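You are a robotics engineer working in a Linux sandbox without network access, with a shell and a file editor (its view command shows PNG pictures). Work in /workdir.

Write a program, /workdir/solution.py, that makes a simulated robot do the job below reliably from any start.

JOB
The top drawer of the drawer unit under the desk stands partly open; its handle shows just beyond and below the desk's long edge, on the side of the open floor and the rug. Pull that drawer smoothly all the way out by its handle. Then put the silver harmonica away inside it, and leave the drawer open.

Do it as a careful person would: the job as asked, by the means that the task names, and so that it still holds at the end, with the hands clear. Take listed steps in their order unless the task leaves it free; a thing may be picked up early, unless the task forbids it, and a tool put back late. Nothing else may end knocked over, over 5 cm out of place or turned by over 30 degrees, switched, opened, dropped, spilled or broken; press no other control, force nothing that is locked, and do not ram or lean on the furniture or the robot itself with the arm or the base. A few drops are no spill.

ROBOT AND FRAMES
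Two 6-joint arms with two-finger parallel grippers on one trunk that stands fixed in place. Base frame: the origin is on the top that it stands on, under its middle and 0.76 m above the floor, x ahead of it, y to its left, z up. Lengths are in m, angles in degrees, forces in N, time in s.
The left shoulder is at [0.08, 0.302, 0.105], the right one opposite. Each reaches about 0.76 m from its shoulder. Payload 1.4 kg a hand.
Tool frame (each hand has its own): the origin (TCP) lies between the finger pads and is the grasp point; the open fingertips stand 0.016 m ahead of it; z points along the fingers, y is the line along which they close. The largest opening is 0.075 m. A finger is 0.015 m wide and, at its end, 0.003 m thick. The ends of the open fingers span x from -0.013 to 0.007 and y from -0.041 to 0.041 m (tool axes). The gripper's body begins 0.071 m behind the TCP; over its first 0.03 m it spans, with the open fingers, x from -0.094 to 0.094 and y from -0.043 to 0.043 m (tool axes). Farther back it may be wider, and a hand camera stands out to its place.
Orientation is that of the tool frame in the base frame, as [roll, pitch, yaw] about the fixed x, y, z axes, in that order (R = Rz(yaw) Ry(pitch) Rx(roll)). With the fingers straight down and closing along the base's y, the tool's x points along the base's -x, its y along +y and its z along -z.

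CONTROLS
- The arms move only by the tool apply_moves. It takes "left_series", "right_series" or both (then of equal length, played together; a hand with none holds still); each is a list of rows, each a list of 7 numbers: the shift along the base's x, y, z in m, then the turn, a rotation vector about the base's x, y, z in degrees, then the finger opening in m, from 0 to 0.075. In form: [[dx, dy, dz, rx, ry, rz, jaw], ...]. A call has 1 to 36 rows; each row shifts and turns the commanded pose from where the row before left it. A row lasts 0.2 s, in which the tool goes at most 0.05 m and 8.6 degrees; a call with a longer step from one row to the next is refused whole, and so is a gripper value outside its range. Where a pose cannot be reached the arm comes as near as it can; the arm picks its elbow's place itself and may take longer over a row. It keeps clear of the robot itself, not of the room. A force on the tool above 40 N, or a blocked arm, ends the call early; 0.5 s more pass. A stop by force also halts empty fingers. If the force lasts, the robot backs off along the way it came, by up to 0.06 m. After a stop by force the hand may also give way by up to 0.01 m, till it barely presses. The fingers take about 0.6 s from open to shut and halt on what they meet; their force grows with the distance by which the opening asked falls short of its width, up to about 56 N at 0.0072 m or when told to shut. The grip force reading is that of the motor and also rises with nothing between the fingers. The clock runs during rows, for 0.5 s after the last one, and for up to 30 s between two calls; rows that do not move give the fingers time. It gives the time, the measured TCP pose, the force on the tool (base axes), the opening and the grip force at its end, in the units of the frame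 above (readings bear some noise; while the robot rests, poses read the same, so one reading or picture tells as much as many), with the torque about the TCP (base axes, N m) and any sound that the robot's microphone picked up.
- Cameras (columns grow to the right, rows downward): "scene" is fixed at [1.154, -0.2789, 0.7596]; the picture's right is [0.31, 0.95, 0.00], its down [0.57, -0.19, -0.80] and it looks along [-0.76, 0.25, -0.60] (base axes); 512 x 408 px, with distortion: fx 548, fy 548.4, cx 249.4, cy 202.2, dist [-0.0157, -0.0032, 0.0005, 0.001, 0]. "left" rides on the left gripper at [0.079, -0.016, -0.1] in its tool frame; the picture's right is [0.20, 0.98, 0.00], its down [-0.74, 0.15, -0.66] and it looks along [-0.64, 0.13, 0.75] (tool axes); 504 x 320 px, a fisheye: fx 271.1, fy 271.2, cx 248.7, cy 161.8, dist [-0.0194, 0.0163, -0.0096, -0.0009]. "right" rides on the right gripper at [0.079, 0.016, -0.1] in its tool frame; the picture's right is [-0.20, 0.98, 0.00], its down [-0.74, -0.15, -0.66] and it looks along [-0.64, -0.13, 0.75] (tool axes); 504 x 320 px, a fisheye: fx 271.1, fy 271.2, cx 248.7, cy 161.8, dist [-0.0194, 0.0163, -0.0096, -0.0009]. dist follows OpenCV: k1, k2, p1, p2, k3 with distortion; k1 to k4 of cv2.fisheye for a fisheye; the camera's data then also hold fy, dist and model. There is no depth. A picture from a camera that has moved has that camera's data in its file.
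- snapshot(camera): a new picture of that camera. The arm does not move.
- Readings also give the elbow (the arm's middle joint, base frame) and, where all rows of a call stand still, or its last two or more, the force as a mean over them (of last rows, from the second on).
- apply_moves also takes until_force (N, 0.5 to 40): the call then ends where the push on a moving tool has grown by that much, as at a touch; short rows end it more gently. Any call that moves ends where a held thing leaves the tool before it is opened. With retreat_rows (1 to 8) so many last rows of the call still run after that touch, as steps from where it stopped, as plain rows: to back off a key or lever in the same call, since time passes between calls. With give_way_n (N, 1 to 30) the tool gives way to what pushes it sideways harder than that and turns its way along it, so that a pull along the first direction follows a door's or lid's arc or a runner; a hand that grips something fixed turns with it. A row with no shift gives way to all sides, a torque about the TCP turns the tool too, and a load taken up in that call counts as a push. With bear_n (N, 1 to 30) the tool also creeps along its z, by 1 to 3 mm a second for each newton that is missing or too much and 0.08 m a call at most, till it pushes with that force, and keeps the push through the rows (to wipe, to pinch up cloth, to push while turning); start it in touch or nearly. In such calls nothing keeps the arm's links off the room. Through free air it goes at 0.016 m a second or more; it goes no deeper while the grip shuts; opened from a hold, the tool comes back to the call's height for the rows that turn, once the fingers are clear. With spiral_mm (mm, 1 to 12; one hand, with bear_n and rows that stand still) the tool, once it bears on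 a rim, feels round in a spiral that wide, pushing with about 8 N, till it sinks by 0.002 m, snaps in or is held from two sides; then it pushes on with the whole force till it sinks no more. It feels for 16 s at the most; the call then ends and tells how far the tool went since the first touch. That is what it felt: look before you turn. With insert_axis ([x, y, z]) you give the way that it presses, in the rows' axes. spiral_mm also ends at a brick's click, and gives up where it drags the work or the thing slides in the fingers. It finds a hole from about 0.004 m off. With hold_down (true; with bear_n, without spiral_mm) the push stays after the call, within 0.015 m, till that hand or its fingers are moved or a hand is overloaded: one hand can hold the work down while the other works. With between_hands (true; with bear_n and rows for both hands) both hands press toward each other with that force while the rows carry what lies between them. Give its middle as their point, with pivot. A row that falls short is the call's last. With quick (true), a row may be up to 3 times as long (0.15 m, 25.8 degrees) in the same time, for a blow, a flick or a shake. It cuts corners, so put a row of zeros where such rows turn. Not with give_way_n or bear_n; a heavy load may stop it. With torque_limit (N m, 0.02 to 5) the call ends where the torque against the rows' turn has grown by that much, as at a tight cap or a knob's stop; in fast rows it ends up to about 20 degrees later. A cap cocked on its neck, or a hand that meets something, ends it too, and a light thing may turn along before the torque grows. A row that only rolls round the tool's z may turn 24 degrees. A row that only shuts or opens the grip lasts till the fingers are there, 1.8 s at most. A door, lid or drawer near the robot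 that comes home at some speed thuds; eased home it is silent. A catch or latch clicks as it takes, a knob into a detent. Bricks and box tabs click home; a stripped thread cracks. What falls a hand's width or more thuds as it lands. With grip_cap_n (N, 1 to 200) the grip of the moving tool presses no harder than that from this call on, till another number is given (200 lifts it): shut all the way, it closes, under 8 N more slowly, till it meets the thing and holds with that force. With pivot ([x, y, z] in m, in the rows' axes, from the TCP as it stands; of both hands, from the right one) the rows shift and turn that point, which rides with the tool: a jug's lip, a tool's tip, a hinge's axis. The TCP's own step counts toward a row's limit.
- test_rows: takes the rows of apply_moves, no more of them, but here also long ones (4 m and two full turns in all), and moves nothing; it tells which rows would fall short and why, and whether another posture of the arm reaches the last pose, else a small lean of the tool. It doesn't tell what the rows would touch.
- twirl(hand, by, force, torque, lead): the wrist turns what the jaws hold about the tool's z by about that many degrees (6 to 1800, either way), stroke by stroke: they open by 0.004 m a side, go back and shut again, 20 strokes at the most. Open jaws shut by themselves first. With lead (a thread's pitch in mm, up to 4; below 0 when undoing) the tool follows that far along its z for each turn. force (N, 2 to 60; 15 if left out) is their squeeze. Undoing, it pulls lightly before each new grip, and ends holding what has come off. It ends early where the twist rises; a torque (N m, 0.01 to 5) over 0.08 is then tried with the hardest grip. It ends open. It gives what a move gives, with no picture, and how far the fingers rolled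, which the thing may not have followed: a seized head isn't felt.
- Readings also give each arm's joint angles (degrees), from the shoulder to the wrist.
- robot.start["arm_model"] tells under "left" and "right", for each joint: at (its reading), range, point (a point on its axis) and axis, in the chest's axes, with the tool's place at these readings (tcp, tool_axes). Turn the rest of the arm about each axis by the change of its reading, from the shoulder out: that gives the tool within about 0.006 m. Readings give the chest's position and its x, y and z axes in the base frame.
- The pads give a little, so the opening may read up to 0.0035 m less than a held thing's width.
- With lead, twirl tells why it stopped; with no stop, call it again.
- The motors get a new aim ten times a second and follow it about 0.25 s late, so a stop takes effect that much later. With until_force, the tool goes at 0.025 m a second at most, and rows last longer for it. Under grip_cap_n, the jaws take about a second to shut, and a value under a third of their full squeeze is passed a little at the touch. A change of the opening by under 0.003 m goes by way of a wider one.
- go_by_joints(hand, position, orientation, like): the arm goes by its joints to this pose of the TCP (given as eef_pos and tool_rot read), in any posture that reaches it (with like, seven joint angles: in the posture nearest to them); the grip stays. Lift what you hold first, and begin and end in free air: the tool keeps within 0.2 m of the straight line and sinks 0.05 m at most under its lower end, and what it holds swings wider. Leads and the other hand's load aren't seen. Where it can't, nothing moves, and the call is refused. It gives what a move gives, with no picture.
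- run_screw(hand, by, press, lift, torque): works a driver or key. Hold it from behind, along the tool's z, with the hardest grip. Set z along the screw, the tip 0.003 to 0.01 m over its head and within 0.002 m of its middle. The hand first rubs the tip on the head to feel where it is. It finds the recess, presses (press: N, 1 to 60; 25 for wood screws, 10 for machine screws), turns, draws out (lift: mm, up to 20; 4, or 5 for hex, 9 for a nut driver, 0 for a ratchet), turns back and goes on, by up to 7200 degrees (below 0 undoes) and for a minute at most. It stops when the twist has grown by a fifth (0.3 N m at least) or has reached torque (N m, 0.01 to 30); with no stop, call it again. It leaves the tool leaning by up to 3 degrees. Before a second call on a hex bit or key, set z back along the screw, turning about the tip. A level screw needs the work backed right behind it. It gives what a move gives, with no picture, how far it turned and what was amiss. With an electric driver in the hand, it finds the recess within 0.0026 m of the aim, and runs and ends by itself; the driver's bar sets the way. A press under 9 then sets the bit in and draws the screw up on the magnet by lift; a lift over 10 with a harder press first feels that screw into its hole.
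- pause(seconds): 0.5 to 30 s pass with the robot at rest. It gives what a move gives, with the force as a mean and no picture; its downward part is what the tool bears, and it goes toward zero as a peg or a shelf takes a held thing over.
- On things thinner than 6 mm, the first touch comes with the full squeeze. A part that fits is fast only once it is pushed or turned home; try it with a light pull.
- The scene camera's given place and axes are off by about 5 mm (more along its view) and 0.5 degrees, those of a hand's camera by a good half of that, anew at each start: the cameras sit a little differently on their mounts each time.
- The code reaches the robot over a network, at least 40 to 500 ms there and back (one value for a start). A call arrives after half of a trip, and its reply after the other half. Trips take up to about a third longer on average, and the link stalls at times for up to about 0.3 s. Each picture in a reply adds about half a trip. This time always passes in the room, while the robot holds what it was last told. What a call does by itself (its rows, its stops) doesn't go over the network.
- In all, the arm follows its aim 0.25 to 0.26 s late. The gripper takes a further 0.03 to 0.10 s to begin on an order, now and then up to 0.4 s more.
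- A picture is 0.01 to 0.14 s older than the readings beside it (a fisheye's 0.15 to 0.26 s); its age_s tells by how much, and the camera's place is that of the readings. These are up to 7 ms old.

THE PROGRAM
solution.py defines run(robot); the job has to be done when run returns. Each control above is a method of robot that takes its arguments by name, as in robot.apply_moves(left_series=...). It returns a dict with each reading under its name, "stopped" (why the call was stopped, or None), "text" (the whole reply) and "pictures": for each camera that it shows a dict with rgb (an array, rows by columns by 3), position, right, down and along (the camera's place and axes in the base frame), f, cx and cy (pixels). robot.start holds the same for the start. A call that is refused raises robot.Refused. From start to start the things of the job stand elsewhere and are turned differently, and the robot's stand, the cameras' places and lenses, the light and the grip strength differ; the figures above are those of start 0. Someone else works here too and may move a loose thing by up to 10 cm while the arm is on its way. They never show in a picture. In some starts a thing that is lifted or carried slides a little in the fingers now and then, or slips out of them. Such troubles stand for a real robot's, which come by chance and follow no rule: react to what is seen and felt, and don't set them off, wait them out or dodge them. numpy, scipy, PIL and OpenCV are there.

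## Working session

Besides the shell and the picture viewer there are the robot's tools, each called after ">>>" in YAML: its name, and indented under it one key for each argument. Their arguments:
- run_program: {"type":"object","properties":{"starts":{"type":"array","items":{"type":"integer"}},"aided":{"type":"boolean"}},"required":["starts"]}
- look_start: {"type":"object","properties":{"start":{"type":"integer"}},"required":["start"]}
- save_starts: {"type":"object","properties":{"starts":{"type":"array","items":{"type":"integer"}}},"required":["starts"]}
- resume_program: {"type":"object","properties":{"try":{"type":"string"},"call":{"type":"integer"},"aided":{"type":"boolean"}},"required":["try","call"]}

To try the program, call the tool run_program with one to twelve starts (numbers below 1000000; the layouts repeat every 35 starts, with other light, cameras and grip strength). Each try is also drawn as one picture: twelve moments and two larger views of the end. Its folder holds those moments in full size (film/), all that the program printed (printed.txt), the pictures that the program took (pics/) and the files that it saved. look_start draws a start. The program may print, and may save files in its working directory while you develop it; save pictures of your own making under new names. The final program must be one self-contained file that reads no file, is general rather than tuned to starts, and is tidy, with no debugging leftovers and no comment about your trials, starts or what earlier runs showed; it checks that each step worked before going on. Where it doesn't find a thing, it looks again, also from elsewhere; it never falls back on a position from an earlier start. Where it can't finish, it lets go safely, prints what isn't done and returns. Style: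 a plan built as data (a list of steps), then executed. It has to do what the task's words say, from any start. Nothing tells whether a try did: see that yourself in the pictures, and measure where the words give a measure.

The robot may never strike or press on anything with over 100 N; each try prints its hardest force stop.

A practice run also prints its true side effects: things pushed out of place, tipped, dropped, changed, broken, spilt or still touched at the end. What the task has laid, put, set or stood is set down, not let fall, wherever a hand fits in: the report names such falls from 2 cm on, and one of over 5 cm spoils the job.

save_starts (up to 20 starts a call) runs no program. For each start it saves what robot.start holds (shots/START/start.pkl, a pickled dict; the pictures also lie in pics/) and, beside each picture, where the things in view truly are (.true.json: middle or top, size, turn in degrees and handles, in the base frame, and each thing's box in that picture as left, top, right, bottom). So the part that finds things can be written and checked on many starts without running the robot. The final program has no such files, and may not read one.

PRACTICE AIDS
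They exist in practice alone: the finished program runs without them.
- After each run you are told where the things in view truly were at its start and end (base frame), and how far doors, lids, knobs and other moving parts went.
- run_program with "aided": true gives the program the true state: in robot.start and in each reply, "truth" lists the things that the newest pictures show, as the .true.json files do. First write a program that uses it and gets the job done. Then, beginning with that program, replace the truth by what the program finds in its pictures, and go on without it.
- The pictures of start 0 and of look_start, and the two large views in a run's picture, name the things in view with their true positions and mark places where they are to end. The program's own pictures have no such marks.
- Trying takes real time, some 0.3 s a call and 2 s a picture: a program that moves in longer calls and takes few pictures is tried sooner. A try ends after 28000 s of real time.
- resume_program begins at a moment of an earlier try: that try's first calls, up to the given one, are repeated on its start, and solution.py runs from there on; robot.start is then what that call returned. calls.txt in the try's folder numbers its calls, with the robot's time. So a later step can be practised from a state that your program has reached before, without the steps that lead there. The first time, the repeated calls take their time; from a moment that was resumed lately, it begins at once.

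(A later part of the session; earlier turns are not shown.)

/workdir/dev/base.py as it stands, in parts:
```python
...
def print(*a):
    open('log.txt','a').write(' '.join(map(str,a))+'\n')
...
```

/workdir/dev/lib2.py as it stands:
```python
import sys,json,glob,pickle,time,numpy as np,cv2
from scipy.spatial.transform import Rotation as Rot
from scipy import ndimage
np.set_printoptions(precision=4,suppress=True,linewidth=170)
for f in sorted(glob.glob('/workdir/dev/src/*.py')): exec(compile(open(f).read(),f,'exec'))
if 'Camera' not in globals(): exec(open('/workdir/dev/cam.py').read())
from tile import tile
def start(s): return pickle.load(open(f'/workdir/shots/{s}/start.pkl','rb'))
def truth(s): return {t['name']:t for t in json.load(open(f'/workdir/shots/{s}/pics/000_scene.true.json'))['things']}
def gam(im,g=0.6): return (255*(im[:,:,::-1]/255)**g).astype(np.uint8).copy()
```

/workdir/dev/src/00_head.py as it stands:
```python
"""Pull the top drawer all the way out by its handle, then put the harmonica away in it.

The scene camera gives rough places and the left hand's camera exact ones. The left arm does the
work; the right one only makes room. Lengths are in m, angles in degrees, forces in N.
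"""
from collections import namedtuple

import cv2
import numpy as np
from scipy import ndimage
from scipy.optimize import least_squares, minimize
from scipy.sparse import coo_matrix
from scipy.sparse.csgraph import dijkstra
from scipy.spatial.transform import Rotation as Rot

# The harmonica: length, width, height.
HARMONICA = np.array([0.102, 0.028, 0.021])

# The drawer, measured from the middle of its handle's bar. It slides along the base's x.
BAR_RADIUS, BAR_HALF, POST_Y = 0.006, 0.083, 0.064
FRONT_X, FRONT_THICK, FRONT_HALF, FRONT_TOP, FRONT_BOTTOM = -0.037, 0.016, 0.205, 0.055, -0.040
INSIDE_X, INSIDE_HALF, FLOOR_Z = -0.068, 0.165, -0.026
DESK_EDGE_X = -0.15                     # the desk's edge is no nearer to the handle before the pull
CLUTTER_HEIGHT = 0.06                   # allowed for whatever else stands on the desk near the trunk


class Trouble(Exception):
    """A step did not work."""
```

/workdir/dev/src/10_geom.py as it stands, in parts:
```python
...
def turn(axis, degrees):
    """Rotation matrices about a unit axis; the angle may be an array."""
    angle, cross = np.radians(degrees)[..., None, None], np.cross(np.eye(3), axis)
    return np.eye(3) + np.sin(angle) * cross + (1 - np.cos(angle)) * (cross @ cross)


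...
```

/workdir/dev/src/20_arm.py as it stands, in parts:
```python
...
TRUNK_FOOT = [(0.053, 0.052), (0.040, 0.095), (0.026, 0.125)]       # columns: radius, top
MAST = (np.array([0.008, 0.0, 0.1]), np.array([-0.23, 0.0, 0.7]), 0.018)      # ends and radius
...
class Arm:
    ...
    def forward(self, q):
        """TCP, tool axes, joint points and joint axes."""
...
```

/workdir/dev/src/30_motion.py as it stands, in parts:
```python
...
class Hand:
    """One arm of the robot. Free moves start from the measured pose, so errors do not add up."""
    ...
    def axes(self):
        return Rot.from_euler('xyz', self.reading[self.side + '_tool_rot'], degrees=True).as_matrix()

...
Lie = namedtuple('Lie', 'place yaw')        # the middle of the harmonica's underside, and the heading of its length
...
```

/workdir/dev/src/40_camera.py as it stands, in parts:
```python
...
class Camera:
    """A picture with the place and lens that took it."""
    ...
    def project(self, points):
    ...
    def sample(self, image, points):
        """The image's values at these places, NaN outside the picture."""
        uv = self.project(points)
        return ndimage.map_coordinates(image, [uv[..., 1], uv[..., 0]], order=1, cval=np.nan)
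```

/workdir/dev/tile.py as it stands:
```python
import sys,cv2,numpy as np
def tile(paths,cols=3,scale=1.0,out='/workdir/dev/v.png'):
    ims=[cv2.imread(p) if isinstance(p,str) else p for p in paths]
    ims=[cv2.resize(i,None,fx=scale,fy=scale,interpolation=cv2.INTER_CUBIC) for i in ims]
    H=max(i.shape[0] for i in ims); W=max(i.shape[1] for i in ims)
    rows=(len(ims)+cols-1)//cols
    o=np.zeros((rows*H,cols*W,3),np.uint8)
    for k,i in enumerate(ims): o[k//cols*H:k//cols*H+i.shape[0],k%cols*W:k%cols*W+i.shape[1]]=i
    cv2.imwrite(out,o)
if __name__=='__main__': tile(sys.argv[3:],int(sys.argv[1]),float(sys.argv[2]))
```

View /workdir/dev/v.png

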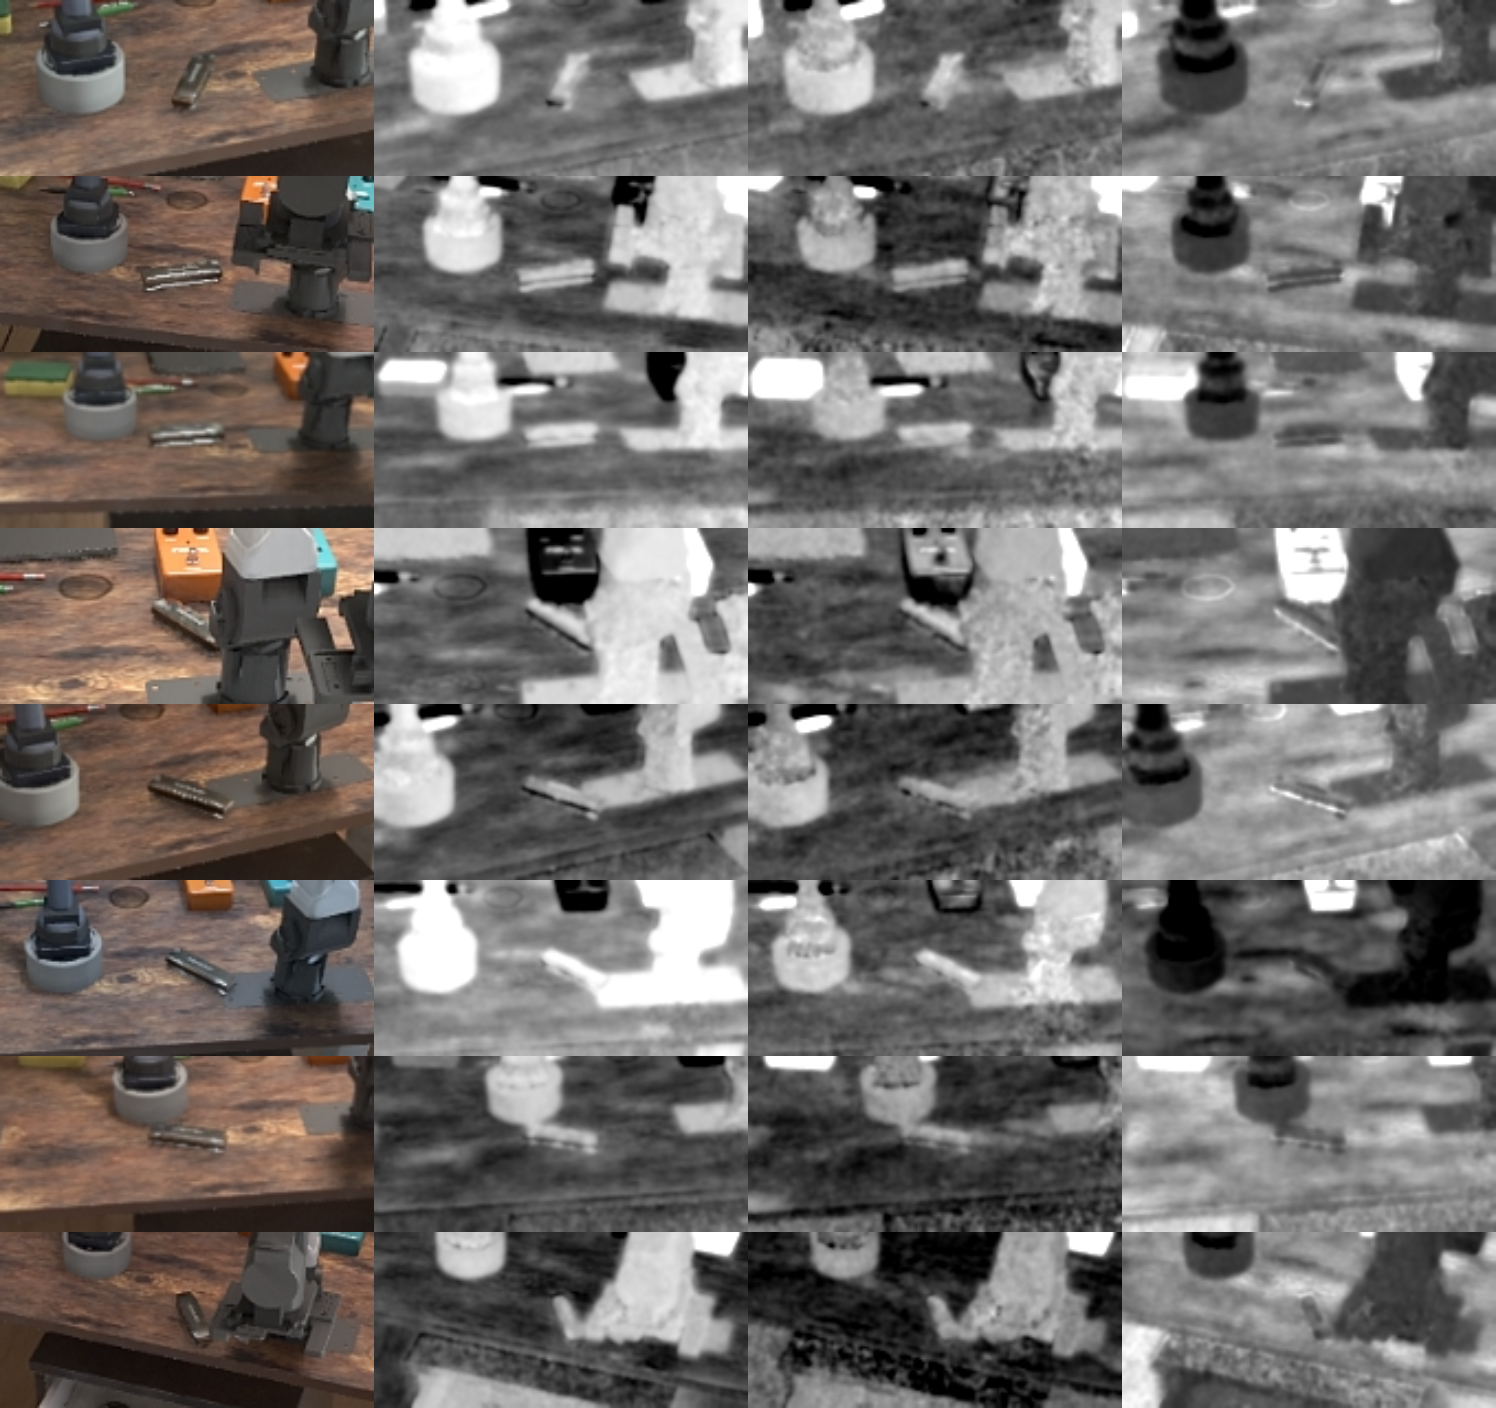

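```bash
cd /workdir/dev; for s in 3 8; do grep "pull_drawer\|hook_handle\|ease" ../runs/010_start$s/moves.txt | cut -d' ' -f1,2,5- | sed 's/ q=.*\]//; s/ g=[0-9.]*//' | cut -c1-190; done; python3 - <<'E'
from lib2 import *
for s in (3,8,9):
    print(s,[ (pickle.load(open(f,'rb'))['tag'][:4],pickle.load(open(f,'rb'))['truth']['top pedestal drawer']['handles'][0][0]) for f in sorted(glob.glob(f'../runs/010_start{s}/s0[0-3]*_left.pkl'))])
E
```

```text
16 pull_drawer n=34 d=[0.27 0.   0.  ] p=[0.5781, 0.2484, -0.2391] F=[-0.6, 0.3, 5.1] T=[0.1, 0.1, 0.38] w=0.0129 r=[179.9, -0.2, -88.7] 
17 pull_drawer n=5 d=[-0.0178  0.      0.    ] p=[0.5767, 0.2483, -0.2394] F=[3.8, -0.5, 2.1] T=[0.15, 0.02, 0.3] w=0.0128 r=[-176.4, -0.4, -88.6] 
18 pull_drawer n=3 d=[0. 0. 0.] p=[0.5723, 0.2481, -0.2396] F=[-5.3, -0.1, 2.8] T=[-0.03, 0.05, 0.03] w=0.0228 r=[-176.9, -0.7, -90.2] 
19 pull_drawer n=10 d=[0.   0.   0.09] p=[0.5798, 0.2479, -0.153] F=[4.7, -0.6, -1.5] T=[-0.03, -0.01, 0.02] w=0.0227 r=[-175.0, -0.5, -90.3] 
21 hook_handle n=7 d=[-0.0603  0.0005  0.016 ] p=[0.519, 0.248, -0.1375] F=[3.8, 0.1, -3.0] T=[-0.01, 0.06, -0.06] w=0.0227 r=[-170.2, 0.3, -90.6] 
22 hook_handle n=3 d=[0. 0. 0.] p=[0.519, 0.2478, -0.1373] F=[3.7, 0.0, -2.7] T=[0.01, 0.0, -0.03] w=0.0696 r=[-170.1, 0.2, -90.3] 
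24 hook_handle n=5 d=[-0.0117  0.0002 -0.0249] p=[0.5083, 0.2479, -0.1586] F=[2.3, -0.4, -0.3] T=[0.0, 0.05, -0.02] w=0.0696 r=[-169.8, 0.1, -90.0] 
26 hook_handle n=8 d=[-0.001   0.0001 -0.0436] p=[0.5068, 0.2478, -0.2022] F=[-3.2, -0.2, 2.4] T=[0.03, -0.03, 0.02] w=0.0696 r=[-170.0, -0.1, -89.8] 
28 hook_handle n=14 d=[ 0.0005  0.0002 -0.048 ] p=[0.5057, 0.2484, -0.2489] F=[-3.6, 1.1, 6.8] T=[0.05, 0.13, -0.02] w=0.0697 r=[-170.3, -0.1, -89.8] 
29 hook_handle n=3 d=[0.     0.     0.0013] p=[0.5057, 0.2484, -0.2489] F=[-2.3, 0.1, 7.2] T=[0.05, 0.18, 0.01] w=0.0697 r=[-170.3, -0.1, -89.8] 
30 hook_handle n=3 d=[0.    0.    0.005] p=[0.5059, 0.2482, -0.2464] F=[1.4, 0.4, -2.2] T=[0.0, 0.02, -0.01] w=0.0696 r=[-170.2, -0.2, -89.8] 
32 ease_to_stop n=25 d=[0.112 0.    0.   ] p=[0.5277, 0.2473, -0.2474] F=[2.2, 0.1, -2.3] T=[0.02, 0.05, -0.03] w=0.0696 r=[-173.7, -0.1, -90.3] stopped in row 10 (left hand): the force on t
33 ease_to_stop n=20 d=[0.09 0.   0.  ] p=[0.5274, 0.2472, -0.2469] F=[3.5, 0.2, -1.6] T=[-0.02, 0.03, 0.0] w=0.0696 r=[-177.3, 0.0, -90.6] stopped in row 6 (left hand): the force on the too
35 ease_to_stop n=4 d=[-0.009  0.     0.   ] p=[0.52, 0.2483, -0.2466] F=[4.4, -0.1, -3.6] T=[-0.01, 0.02, -0.03] w=0.0696 r=[-177.0, 0.0, -90.5] 
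36 ease_to_stop n=12 d=[0.   0.   0.11] p=[0.5223, 0.2477, -0.1373] F=[0.4, 0.7, -2.6] T=[0.01, -0.04, -0.01] w=0.0696 r=[-176.7, 0.0, -90.5] 
19 pull_drawer n=34 d=[0.268 0.    0.   ] p=[0.578, 0.1977, -0.2384] F=[-9.4, 2.3, 8.2] T=[-0.1, -0.14, 0.46] w=0.012 r=[180.0, -0.2, -88.6] 
20 pull_drawer n=5 d=[-0.0145  0.      0.    ] p=[0.5753, 0.1975, -0.2377] F=[3.4, 0.8, 4.5] T=[0.14, 0.17, 0.3] w=0.012 r=[-177.4, -0.4, -88.5] 
21 pull_drawer n=3 d=[0. 0. 0.] p=[0.5799, 0.1963, -0.238] F=[-5.8, 0.6, 2.3] T=[-0.04, 0.04, 0.02] w=0.0224 r=[-176.0, -0.6, -89.7] 
22 pull_drawer n=10 d=[0.   0.   0.09] p=[0.5832, 0.1959, -0.1514] F=[6.9, 0.3, -2.9] T=[-0.05, -0.03, 0.04] w=0.0223 r=[-175.2, -0.6, -89.8] 
24 hook_handle n=6 d=[-0.0638  0.0015  0.0143] p=[0.5182, 0.199, -0.137] F=[4.3, 0.3, -2.7] T=[-0.04, 0.04, -0.05] w=0.0223 r=[-170.4, 0.3, -90.6] 
25 hook_handle n=3 d=[0. 0. 0.] p=[0.5178, 0.1993, -0.138] F=[4.5, -0.5, -2.4] T=[0.01, 0.03, -0.02] w=0.0701 r=[-170.3, 0.2, -90.4] 
27 hook_handle n=5 d=[-0.0005 -0.0013 -0.0242] p=[0.5186, 0.1972, -0.1582] F=[0.7, 0.7, 0.7] T=[0.01, 0.06, -0.06] w=0.0701 r=[-169.9, 0.1, -90.2] 
29 hook_handle n=8 d=[-0.0013  0.0008 -0.044 ] p=[0.5169, 0.1979, -0.2028] F=[-3.7, 0.9, 3.4] T=[0.01, 0.0, -0.03] w=0.0701 r=[-170.0, 0.1, -90.2] 
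31 hook_handle n=14 d=[ 0.0004  0.0001 -0.0474] p=[0.517, 0.1973, -0.246] F=[3.1, 0.8, 2.4] T=[0.03, 0.2, -0.06] w=0.0701 r=[-169.9, 0.0, -90.0] stopped in row 14 (left hand): the force on t
32 hook_handle n=3 d=[0.    0.    0.005] p=[0.5167, 0.1972, -0.2435] F=[3.0, 0.0, -2.4] T=[0.01, -0.02, -0.02] w=0.0701 r=[-169.9, -0.1, -89.9] 
34 ease_to_stop n=22 d=[0.1 0.  0. ] p=[0.5258, 0.1982, -0.2437] F=[2.0, -0.4, -3.2] T=[0.0, 0.04, -0.03] w=0.0701 r=[-173.9, 0.2, -90.4] stopped in row 8 (left hand): the force on the tool 
35 ease_to_stop n=20 d=[0.09 0.   0.  ] p=[0.5253, 0.1987, -0.2426] F=[3.7, 0.0, -2.3] T=[-0.03, 0.04, -0.03] w=0.0701 r=[-177.8, 0.4, -91.0] stopped in row 6 (left hand): the force on the t
37 ease_to_stop n=4 d=[-0.009  0.     0.   ] p=[0.5181, 0.199, -0.2433] F=[4.3, -0.7, -3.4] T=[-0.03, -0.02, -0.02] w=0.0701 r=[-177.5, 0.4, -91.1] 
38 ease_to_stop n=12 d=[0.   0.   0.11] p=[0.5194, 0.1985, -0.1328] F=[-0.8, 0.1, -0.4] T=[0.0, -0.03, -0.03] w=0.0701 r=[-177.2, 0.3, -91.0] 
3 [('surv', 0.328), ('grip', 0.328), ('grip', 0.328), ('grip', 0.328), ('hook', 0.563), ('hook', 0.563), ('hook', 0.563), ('hook', 0.563), ('ease', 0.573), ('ease', 0.573)]
8 [('clea', 0.328), ('surv', 0.328), ('grip', 0.328), ('grip', 0.328), ('grip', 0.328), ('hook', 0.573), ('hook', 0.573), ('hook', 0.573), ('hook', 0.573), ('ease', 0.573), ('ease', 0.573)]
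9 [('surv', 0.378), ('grip', 0.378), ('grip', 0.378), ('grip', 0.378), ('hook', 0.568), ('hook', 0.568), ('hook', 0.568), ('hook', 0.568), ('ease', 0.623), ('ease', 0.623)]
```

```bash
cd /workdir/dev; cat > t20.py <<'E'
from lib2 import *
def show(f,lo,hi): return cv2.cvtColor((np.clip((f-lo)/(hi-lo),0,1)*255).astype(np.uint8),cv2.COLOR_GRAY2BGR)
def silver(rgb):
    f=cv2.GaussianBlur(rgb.astype(np.float32),(0,0),0.7); R,G,B=f[...,0],f[...,1],f[...,2]
    ratio=(B+6)/(R+6); lit=R>np.median(R); k=np.percentile(ratio[lit],35)
    return (B-1.08*k*R)/np.percentile(R,75)/(1-k),k
ims=[]
for s in (0,1,2,7,8,13,18,24):
    c=Camera(start(s)['pictures']['scene']); h=np.array(truth(s)['top pedestal drawer']['handles'][0])
    u,v=c.project(h).astype(int); sv,k=silver(c.rgb); print(s,k)
    for im in (gam(c.rgb,0.8),show(sv,0,0.6)):
        ims.append(cv2.resize(cv2.copyMakeBorder(im,190,190,190,190,cv2.BORDER_CONSTANT)[v+190-90:v+190+50,u+190-110:u+190+110],None,fx=1.7,fy=1.7))
for f in ('010_start9/s012','010_start9/s025','010_start3/s013','010_start3/s027','010_start8/s016','010_start8/s030'):
    c=Camera(pickle.load(open(f'../runs/{f}_left.pkl','rb'))['pic']); sv,k=silver(c.rgb); print(f,k)
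    for im in (gam(c.rgb,0.8),show(sv,0,0.6)): ims.append(im[:238,65:439])
tile(ims,4,1.0)
E
ls ../runs/010_start[38]/s0[0-3]*_left.pkl | tr '\n' ' ' | sed 's#../runs/010_##g'; python3 t20.py | tr '\n' ' '
```

```text
start3/s005_left.pkl start3/s009_left.pkl start3/s011_left.pkl start3/s013_left.pkl start3/s023_left.pkl start3/s025_left.pkl start3/s027_left.pkl start3/s031_left.pkl start3/s034_left.pkl start3/s037_left.pkl start8/s004_left.pkl start8/s008_left.pkl start8/s012_left.pkl start8/s014_left.pkl start8/s016_left.pkl start8/s026_left.pkl start8/s028_left.pkl start8/s030_left.pkl start8/s033_left.pkl start8/s036_left.pkl start8/s039_left.pkl 0 0.59946907 1 0.5351473 2 0.5827301 7 0.60239744 8 0.60911494 13 0.64382124 18 0.734075 24 0.5584756 010_start9/s012 0.6162344 010_start9/s025 0.68020654 010_start3/s013 0.5702785 010_start3/s027 0.7405368 010_start8/s016 0.63368523 010_start8/s030 0.71322817 
```

View /workdir/dev/v.png

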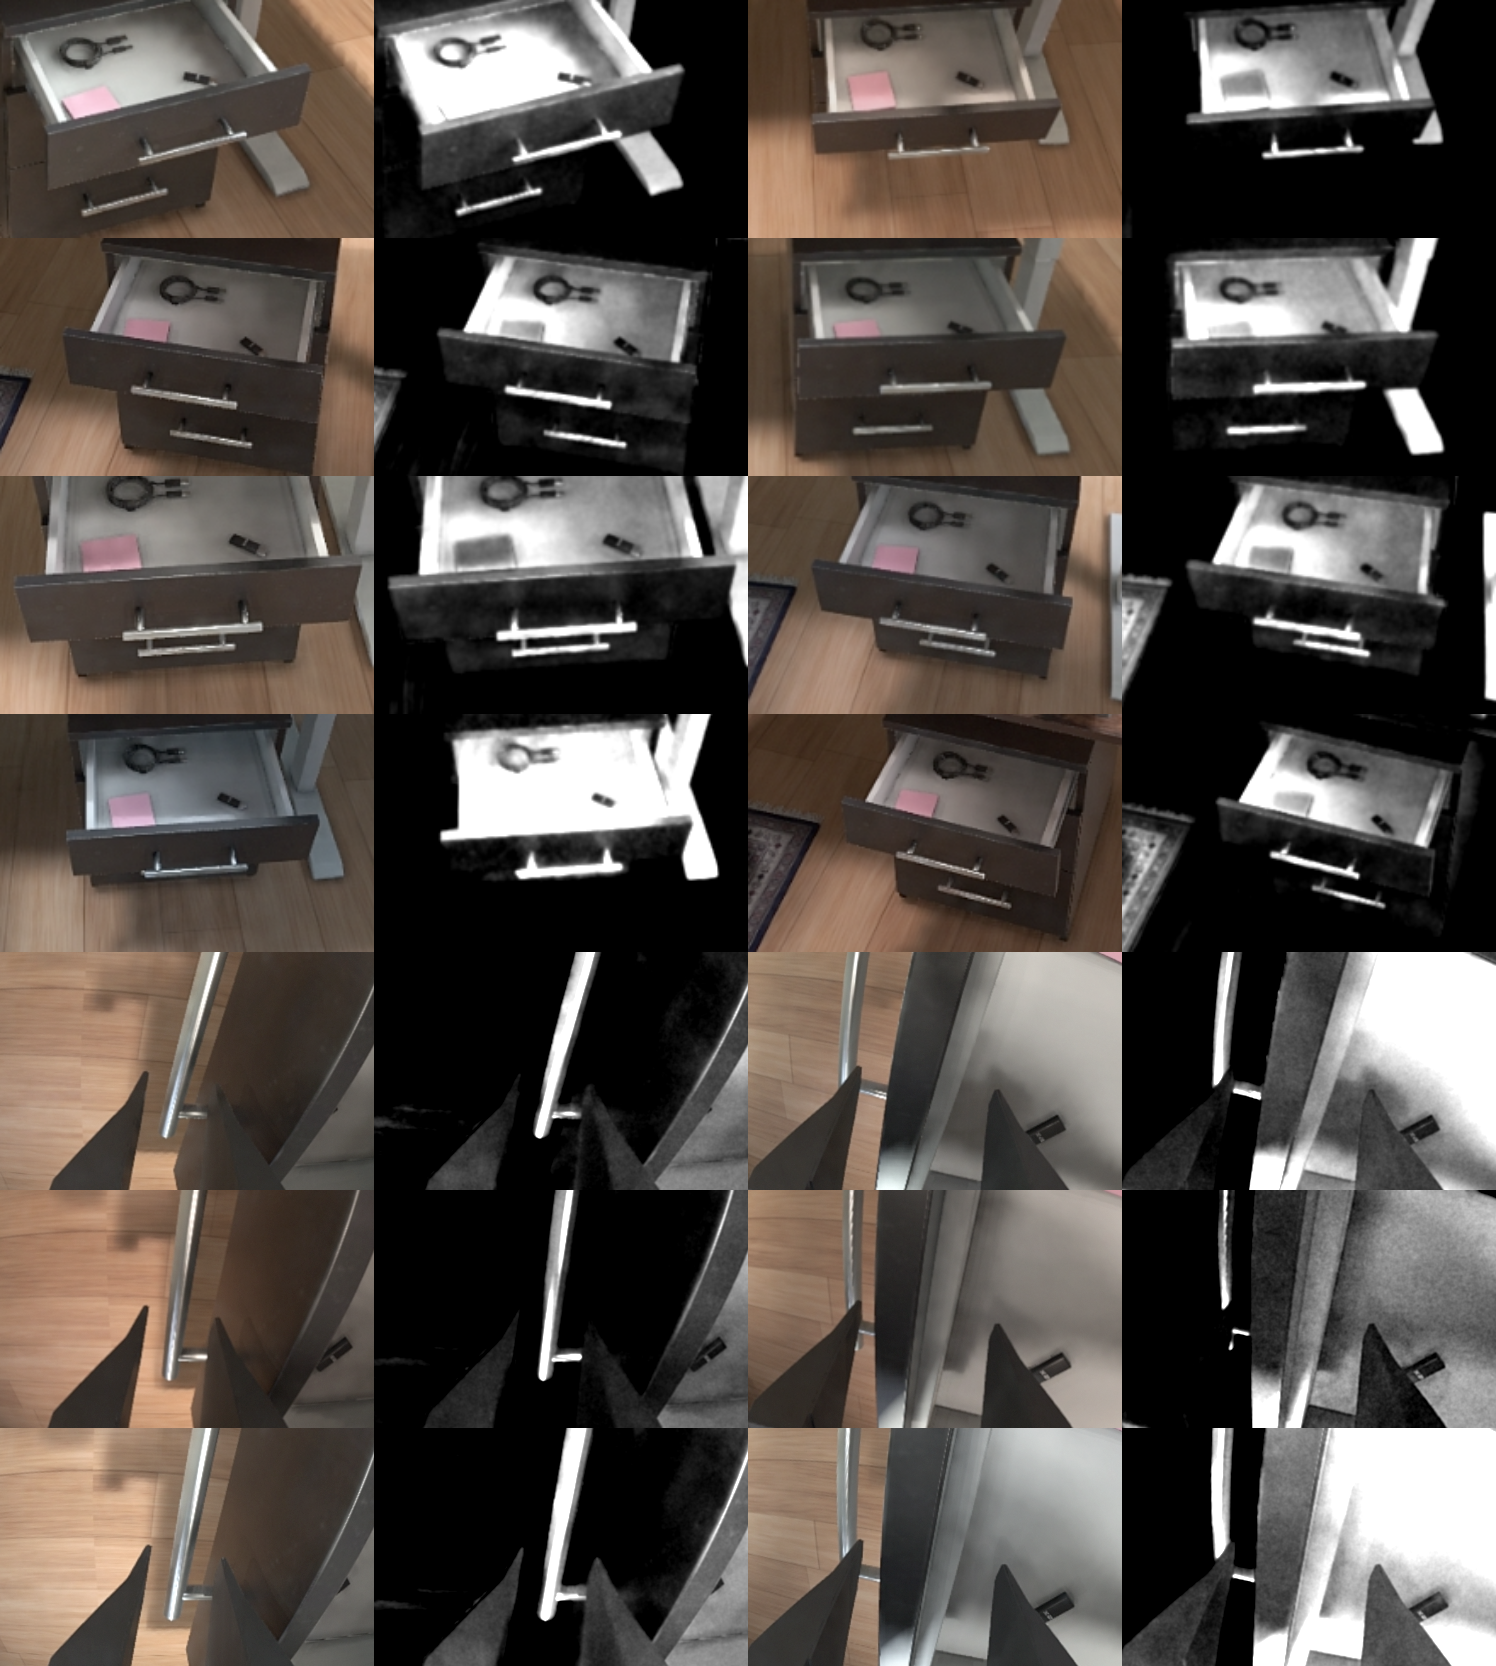

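```bash
cd /workdir/dev; cat >> src/40_camera.py <<'E'

    def cover(self, bodies, margin=0):
        """The pixels that convex bodies, each given by its corners, take up."""
        mask = np.zeros(self.rgb.shape[:2], np.uint8)
        for corners in bodies:
            hull = cv2.convexHull(np.rint(self.project(corners)).astype(np.int32))
            cv2.fillConvexPoly(mask, hull, 1)
        return ndimage.distance_transform_edt(mask == 0) <= margin if mask.any() else mask > 0

    def colours(self):
        return np.moveaxis(cv2.GaussianBlur(self.rgb.astype(np.float32), (0, 0), 0.8) + 6, -1, 0)


def lattice(*axes):
    """All combinations of the values given for each coordinate."""
    return np.stack(np.meshgrid(*axes, indexing='ij'), -1).reshape(-1, len(axes)).astype(float)


def rod(a, b, radius):
    """Corners round a cylinder."""
    u, v = np.linalg.svd([np.subtract(b, a)])[2][1:]
    angles = np.linspace(0, 2 * np.pi, 16, endpoint=False)[:, None]
    rim = radius * (np.cos(angles) * u + np.sin(angles) * v)
    return np.vstack([a + rim, b + rim])


def fixed_bodies(arm):
    """The trunk and what holds an arm to the desk."""
    foot = arm.points[0] * [1, 1, 0]
    bodies = [rod(0 * Z, top * Z, radius) for radius, top in TRUNK_FOOT] + [rod(*MAST)]
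    return bodies + [foot + lattice((-0.036, 0.036), (-0.1, 0.1), 0), rod(foot, foot + 0.07 * Z, 0.034)]


def finger_bodies(hand):
    """The fingers and the gripper's front."""
    bodies = [lattice((-0.094, 0.012), (-0.06, 0, 0.06), (-0.1, -0.071))]
    for side in (-1, 1):
        tip = lattice((-0.013, 0.007), (0, 0.003), 0.016)
        root = lattice((-0.094, -0.04, 0.012), (0, 0.028), -0.071)
        bodies.append((np.vstack([tip, root]) + hand.width / 2 * Y) * [1, side, 1])
    return [hand.position + body @ hand.axes.T for body in bodies]


def arm_bodies(hand):
    """The links and the gripper, seen from afar."""
    joints = hand.arm.forward(hand.posture)[2]
    ends = [joints[0] * [1, 1, 0.8], *joints[1:5], hand.position - hand.axes @ (0.044, 0, 0.09)]
    return [rod(a - 0.1 * (b - a), b + 0.1 * (b - a), 0.046) for a, b in zip(ends, ends[1:])] + finger_bodies(hand)
E
cat > t21.py <<'E'
from lib2 import *
class Rb:
    def __init__(s,st): s.start=st
def hand_from(st,reading,side='left'):
    h=Hand(Rb(st),side); h.reading=reading; return h
def outline(im,m,col=(0,255,0),k=1):
    m=cv2.resize(m.astype(np.uint8),None,fx=k,fy=k,interpolation=cv2.INTER_NEAREST)
    cv2.drawContours(im,cv2.findContours(m,cv2.RETR_LIST,cv2.CHAIN_APPROX_NONE)[0],-1,col,1); return im
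if __name__=='__main__':
    ims=[]
    for s in (0,7,11,16):
        st=start(s); c=Camera(st['pictures']['scene']); h=hand_from(st,st)
        im=cv2.resize(gam(c.rgb,0.7),None,fx=2,fy=2); outline(im,c.cover(fixed_bodies(h.arm)),k=2); outline(im,c.cover(arm_bodies(h)),(0,255,255),k=2)
        u,v=(2*c.project([0.03,0.17,0.05])).astype(int); ims.append(cv2.copyMakeBorder(im,300,300,300,300,0)[v+300-180:v+300+140,u+300-252:u+300+252])
    for s,f in ((3,'010_start3/s027'),(8,'010_start8/s048'),(9,'010_start9/s056'),(10,'008_start10/s026'),(5,'008_start5/s026')):
        d=pickle.load(open(f'../runs/{f}_left.pkl','rb')); c=Camera(d['pic']); h=hand_from(start(s),d['reading'])
        im=gam(c.rgb,0.6); outline(im,c.cover(finger_bodies(h))); outline(im,c.cover(fixed_bodies(h.arm)[:3]+fixed_bodies(h.arm)[4:]),(255,255,0)); ims.append(im)
    tile(ims,3,1.0)
E
ls ../runs/010_start8/s04*; python3 t21.py
```

```text
../runs/010_start8/s042_scene.pkl
../runs/010_start8/s048_left.pkl
```

View /workdir/dev/v.png

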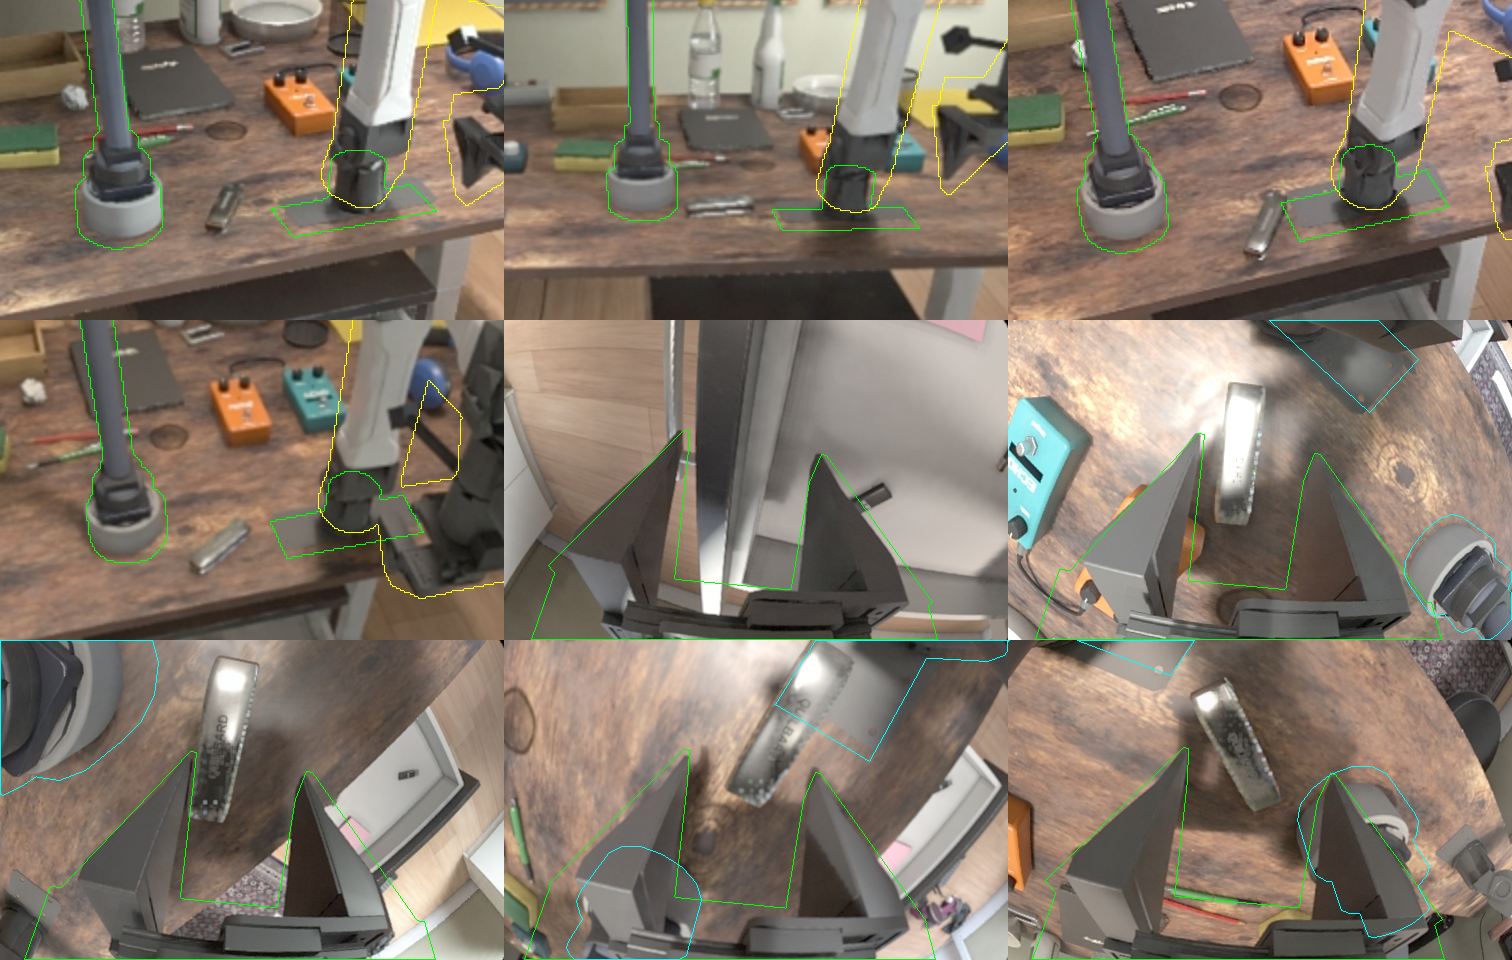

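```bash
cd /workdir/dev; cat > src/50_see.py <<'E'


# ---------------------------------------------------------------- finding things

# Evidence for a thing: a feature image is read at groups of points that ride with the thing, and
# each group's mean counts with a weight. A point may have twins, whose readings `join` makes one.
Cue = namedtuple('Cue', 'feature points weight join', defaults=[None])


def evidence(camera, cues, poses, least_seen):
    """The weighted evidence for poses (x, y, z, yaw). A group counts in full once that share of it is in view."""
    turned = np.swapaxes(turn(Z, poses[:, 3]), 1, 2)
    total = np.zeros(len(poses))
    for cue in cues:
        values = camera.sample(cue.feature, poses[:, None, :3] + cue.points.reshape(-1, 3) @ turned)
        if cue.join:
            values = cue.join(*np.split(values, 2, axis=1))
        total += cue.weight * np.nansum(values, 1) / np.maximum(np.isfinite(values).sum(1), least_seen * values.shape[1])
    return total


def best_pose(score, poses, steps):
    """The best of a coarse set of poses, refined in x, y and yaw, and its score."""
    values = np.concatenate([score(part) for part in np.array_split(poses, 1 + len(poses) // 2000)])
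    poses = poses[np.argsort(-values)[:10]]
    around = lattice((-1, 0, 1), (-1, 0, 1), 0, (-1, 0, 1)) * (steps[0], steps[1], 0, steps[2])
    for scale in (0.6, 0.6, 0.3, 0.3, 0.15, 0.15):
        trials = poses[:, None] + scale * around
        values = score(trials.reshape(-1, 4)).reshape(len(poses), -1)
        poses = trials[np.arange(len(poses)), values.argmax(1)]
    return poses[values.max(1).argmax()], values.max()


def span(middle, half, step):
    return middle + step * np.arange(-round(half / step), round(half / step) + 1)


def mirrored(points):
    return np.vstack([points, points * [1, -1, 1]])


def silvery(camera):
    """1 for bare metal and the drawer's pale inside, 0 for the wooden floor and dark things."""
    red, _, blue = camera.colours()
    floor = np.percentile((blue / red)[red > np.median(red)], 12)
    return np.clip((blue - 1.12 * floor * red) / (1 - floor) / np.percentile(red, 75) / 0.35, 0, 1)


def locate_handle(camera, hidden, near=None):
    """The middle of the top drawer's bar, anywhere in front of the desk or near a place; None if it is not seen."""
    silver = np.where(hidden, np.nan, silvery(camera))
    along, ends, post = span(0, 0.075, 0.006), (0.072, 0.076, 0.08), (-0.022, -0.018, -0.014)
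    bar = [Cue(silver, lattice((-0.003, 0, 0.003), along, 0), 1.0),
           Cue(silver, lattice((0.011, 0.015), along, 0), -0.5),
           Cue(silver, lattice((-0.015, -0.011), span(0, 0.048, 0.006), 0), -0.7),
           Cue(silver, mirrored(lattice(0, ends, 0)), 0.2),
           Cue(silver, mirrored(lattice((-0.002, 0.002), (0.087, 0.092, 0.1), 0)), -0.3),
           Cue(silver, mirrored(lattice(post, POST_Y + np.array([-0.002, 0.002]), 0)), 0.2),
           Cue(silver, mirrored(lattice(post, POST_Y + np.array([-0.01, 0.01]), 0)), -0.2)]
    drawer = [Cue(silver, lattice((-0.13, -0.1, -0.075), span(0, 0.14, 0.035), 0.04), 0.6),
              Cue(silver, lattice(FRONT_X, span(0, 0.18, 0.03), (0.025, 0.04)), -0.6)]
    if near is None:
        poses = lattice(span(0.45, 0.25, 0.006), span(0.17, 0.3, 0.015), HANDLE_Z, 0)
    else:
        poses = lattice(span(near[0], 0.036, 0.003), span(near[1], 0.036, 0.006), HANDLE_Z, (-5, 0, 5))
    pose, score = best_pose(lambda trials: evidence(camera, bar + drawer, trials, 0.3), poses, (0.004, 0.008, 3))
    SCORES.append((score, evidence(camera, bar, pose[None], 0.3)[0], pose))
    return pose[:3] if score > 0.8 else None


def greyish(camera, surface, hidden):
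    """1 for what is grey or olive on the reddish wood of the desk, whose colour is read at the given points."""
    red, green, blue = np.log(camera.colours())
    warm, yellow = red - green, green - blue
    redness = warm - 0.7 * yellow

    def wood(image, share):
        return np.nanpercentile(camera.sample(np.where(hidden, np.nan, image), surface), share)
    grey = np.clip((wood(redness, 60) - redness - 0.035) / 0.07, 0, 1)
    return grey * (warm > wood(warm, 60) - 0.55) * (yellow < wood(yellow, 60) + 0.35)


def outline(beyond, z):
    """Points round the harmonica, so far outside its long sides and its ends."""
    length, width = HARMONICA[:2] / 2
    return np.vstack([mirrored(lattice(span(0, 0.044, 0.008), width + beyond, z)),
                      lattice((-length - beyond, length + beyond), span(0, 0.008, 0.004), z)])


def locate_harmonica(camera, hidden, grey, places, yaws):
    top = HARMONICA[2] - 0.003
    grey = np.where(hidden, np.nan, grey)
    light = np.where(hidden, np.nan, np.log(camera.colours().mean(0)))
    cues = [Cue(grey, lattice(span(0, 0.045, 0.009), (-0.009, 0, 0.009), top), 1.0),
            Cue(grey, np.stack([outline(0.006, top), outline(0.006, 0)]), -1.0, np.fmin),
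            Cue(light, np.stack([outline(-0.003, top), outline(0.003, top)]), 1.0, step),
            Cue(light, np.stack([outline(0.011, 0), outline(0.017, 0)]), -0.5, step)]
    poses = np.c_[np.repeat(places, len(yaws), 0), np.tile(yaws, len(places))]
    pose, score = best_pose(lambda trials: evidence(camera, cues, trials, 0.8), poses, (0.005, 0.005, 8))
    SCORES.append((score, [round(evidence(camera, [c], pose[None], 0.8)[0],2) for c in cues], pose))
    return Lie(pose[:3], pose[3]), score


def step(a, b):
    return np.tanh(np.abs(a - b) / 0.5)


def align(camera, grey, arm):
    """Takes out the scene camera's pointing error at the robot's own fixed parts."""
    parts = camera.cover(fixed_bodies(arm))
    near = camera.cover([lattice((-0.06, 0.13), (-0.08, 0.28), (0, 0.05))])
    pattern = np.where(parts, 1.0, -1.0 * ndimage.binary_dilation(parts, iterations=4)) * near
    fit = cv2.matchTemplate(np.pad(grey - 0.5, 14).astype(np.float32), pattern.astype(np.float32), cv2.TM_CCORR)
    camera.centre = camera.centre + cv2.minMaxLoc(fit)[3] - 14
SCORES=[]
E
sed -i 's/^DESK_EDGE_X/HANDLE_Z = -0.244                       # in the base frame\nDESK_EDGE_X/' src/00_head.py
cat > t22.py <<'E'
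from t21 import *
import lib2
t0=time.time()
for s in range(25):
    st=start(s); c=Camera(st['pictures']['scene']); L=hand_from(st,st); R=hand_from(st,st,'right')
    hid=c.cover(arm_bodies(L)+arm_bodies(R))
    h=locate_handle(c,hid); T=np.array(truth(s)['top pedestal drawer']['handles'][0]); sc=SCORES[-1]
    surf=lattice(span(0.02,0.12,0.006),span(0.12,0.2,0.006),0)
    g=greyish(c,surf,hid|c.cover(fixed_bodies(L.arm),5)); c0=c.centre.copy(); align(c,g,L.arm)
    hid=c.cover(arm_bodies(L)+arm_bodies(R)+fixed_bodies(L.arm)+fixed_bodies(R.arm),1.5)
    lie,score=locate_harmonica(c,hid,g,lattice(span(0.02,0.18,0.008),span(0.14,0.26,0.008),0),np.arange(0,180,15))
    H=truth(s)['harmonica']
    print(s,'handle',np.round(1000*(sc[2][:2]-T[:2])),round(sc[2][3]),round(sc[0],2),round(sc[1],2),'| shift',c.centre-c0,'harm',np.round(1000*(lie.place[:2]-H['centre'][:2])),round((lie.yaw-H['yaw']+90)%180-90),round(score,2),np.array(SCORES[-1][1]))
print(time.time()-t0)
E
python3 t22.py
```

```text
0 handle [-12.  14.] 0 1.0 0.72 | shift [ 2. -5.] harm [ 5. -1.] 1 1.25 [ 0.98 -0.07  0.4  -0.06]
1 handle [-5.  6.] 0 1.68 1.21 | shift [ 1. -2.] harm [ 2. -3.] 1 1.28 [ 0.99 -0.11  0.45 -0.05]
2 handle [10. -5.] 1 1.19 0.82 | shift [-2.  3.] harm [ 6. -6.] 2 1.24 [ 0.98 -0.07  0.42 -0.09]
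3 handle [1. 2.] 0 1.15 0.8 | shift [-0. -1.] harm [-119.  -40.] -35 1.37 [ 0.96 -0.    0.47 -0.06]
4 handle [-9.  6.] 0 0.95 0.58 | shift [-0. -4.] harm [2. 3.] -1 1.25 [ 1.   -0.12  0.42 -0.05]
5 handle [-15.   2.] 0 1.25 0.82 | shift [-1. -4.] harm [ 9. -4.] 0 1.22 [ 0.98 -0.12  0.41 -0.06]
6 handle [-17.   6.] 0 1.37 0.96 | shift [ 1. -5.] harm [ 8. -1.] -1 1.28 [ 0.94 -0.03  0.47 -0.09]
7 handle [-14.   6.] 0 0.94 0.56 | shift [-0. -5.] harm [40. -6.] 2 1.05 [ 0.86 -0.21  0.46 -0.06]
8 handle [1. 7.] 0 1.29 0.88 | shift [1. 2.] harm [ 9. -2.] 1 1.21 [ 0.79 -0.01  0.48 -0.06]
9 handle [ 0. -3.] 0 1.26 0.86 | shift [-1. -1.] harm [-3. -3.] 2 1.24 [ 0.97 -0.1   0.51 -0.14]
10 handle [-20.  -3.] 1 1.19 0.79 | shift [-2. -6.] harm [ 7. -1.] 3 1.19 [ 0.91 -0.08  0.38 -0.03]
11 handle [-9.  9.] -1 1.55 1.07 | shift [ 1. -6.] harm [-1. -0.] 0 1.36 [ 0.99 -0.09  0.52 -0.07]
12 handle [ 0. -3.] -3 1.49 1.04 | shift [-0. -2.] harm [6. 5.] 1 1.36 [ 0.98 -0.01  0.45 -0.07]
13 handle [-2. -6.] 1 1.14 0.74 | shift [-1.  0.] harm [-1. -3.] -1 1.18 [ 0.99 -0.12  0.37 -0.05]
14 handle [-8. 11.] -2 0.78 0.43 | shift [ 3. -3.] harm [10.  3.] 1 1.16 [ 0.93 -0.1   0.41 -0.09]
15 handle [3. 3.] 0 1.12 0.81 | shift [1. 0.] harm [ 6. -5.] -1 1.28 [ 0.95 -0.11  0.51 -0.08]
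16 handle [-9. -2.] 0 1.83 1.3 | shift [-1. -4.] harm [ 2. -2.] 0 1.24 [ 1.   -0.1   0.4  -0.06]
17 handle [ 9. -6.] -2 1.47 1.02 | shift [-1.  2.] harm [ 3. -5.] -1 1.3 [ 0.93 -0.    0.44 -0.07]
18 handle [ 4. 16.] 1 0.84 0.44 | shift [ 4. -1.] harm [ 3. -1.] -4 1.15 [ 0.91 -0.07  0.39 -0.07]
19 handle [ 2. -2.] 1 0.9 0.61 | shift [-1.  1.] harm [ 4. -4.] -1 1.33 [ 0.92 -0.    0.46 -0.06]
20 handle [-0. -3.] 1 1.13 0.7 | shift [-2. -1.] harm [ 6. -3.] 0 1.28 [ 0.96 -0.12  0.51 -0.08]
21 handle [ -2. -11.] -1 0.96 0.63 | shift [-6.  2.] harm [2. 1.] 1 1.3 [ 0.98 -0.02  0.42 -0.09]
22 handle [-17.   1.] -2 1.22 0.77 | shift [-0. -4.] harm [ 2. -1.] 3 1.18 [ 0.98 -0.22  0.47 -0.05]
23 handle [  4. -10.] 0 1.44 1.05 | shift [-5.  2.] harm [-1.  1.] -1 1.49 [ 1.   -0.01  0.61 -0.1 ]
24 handle [-9.  5.] 0 1.34 0.93 | shift [2. 0.] harm [-5. -4.] -5 1.25 [ 0.94 -0.09  0.48 -0.07]
28.98344111442566
```

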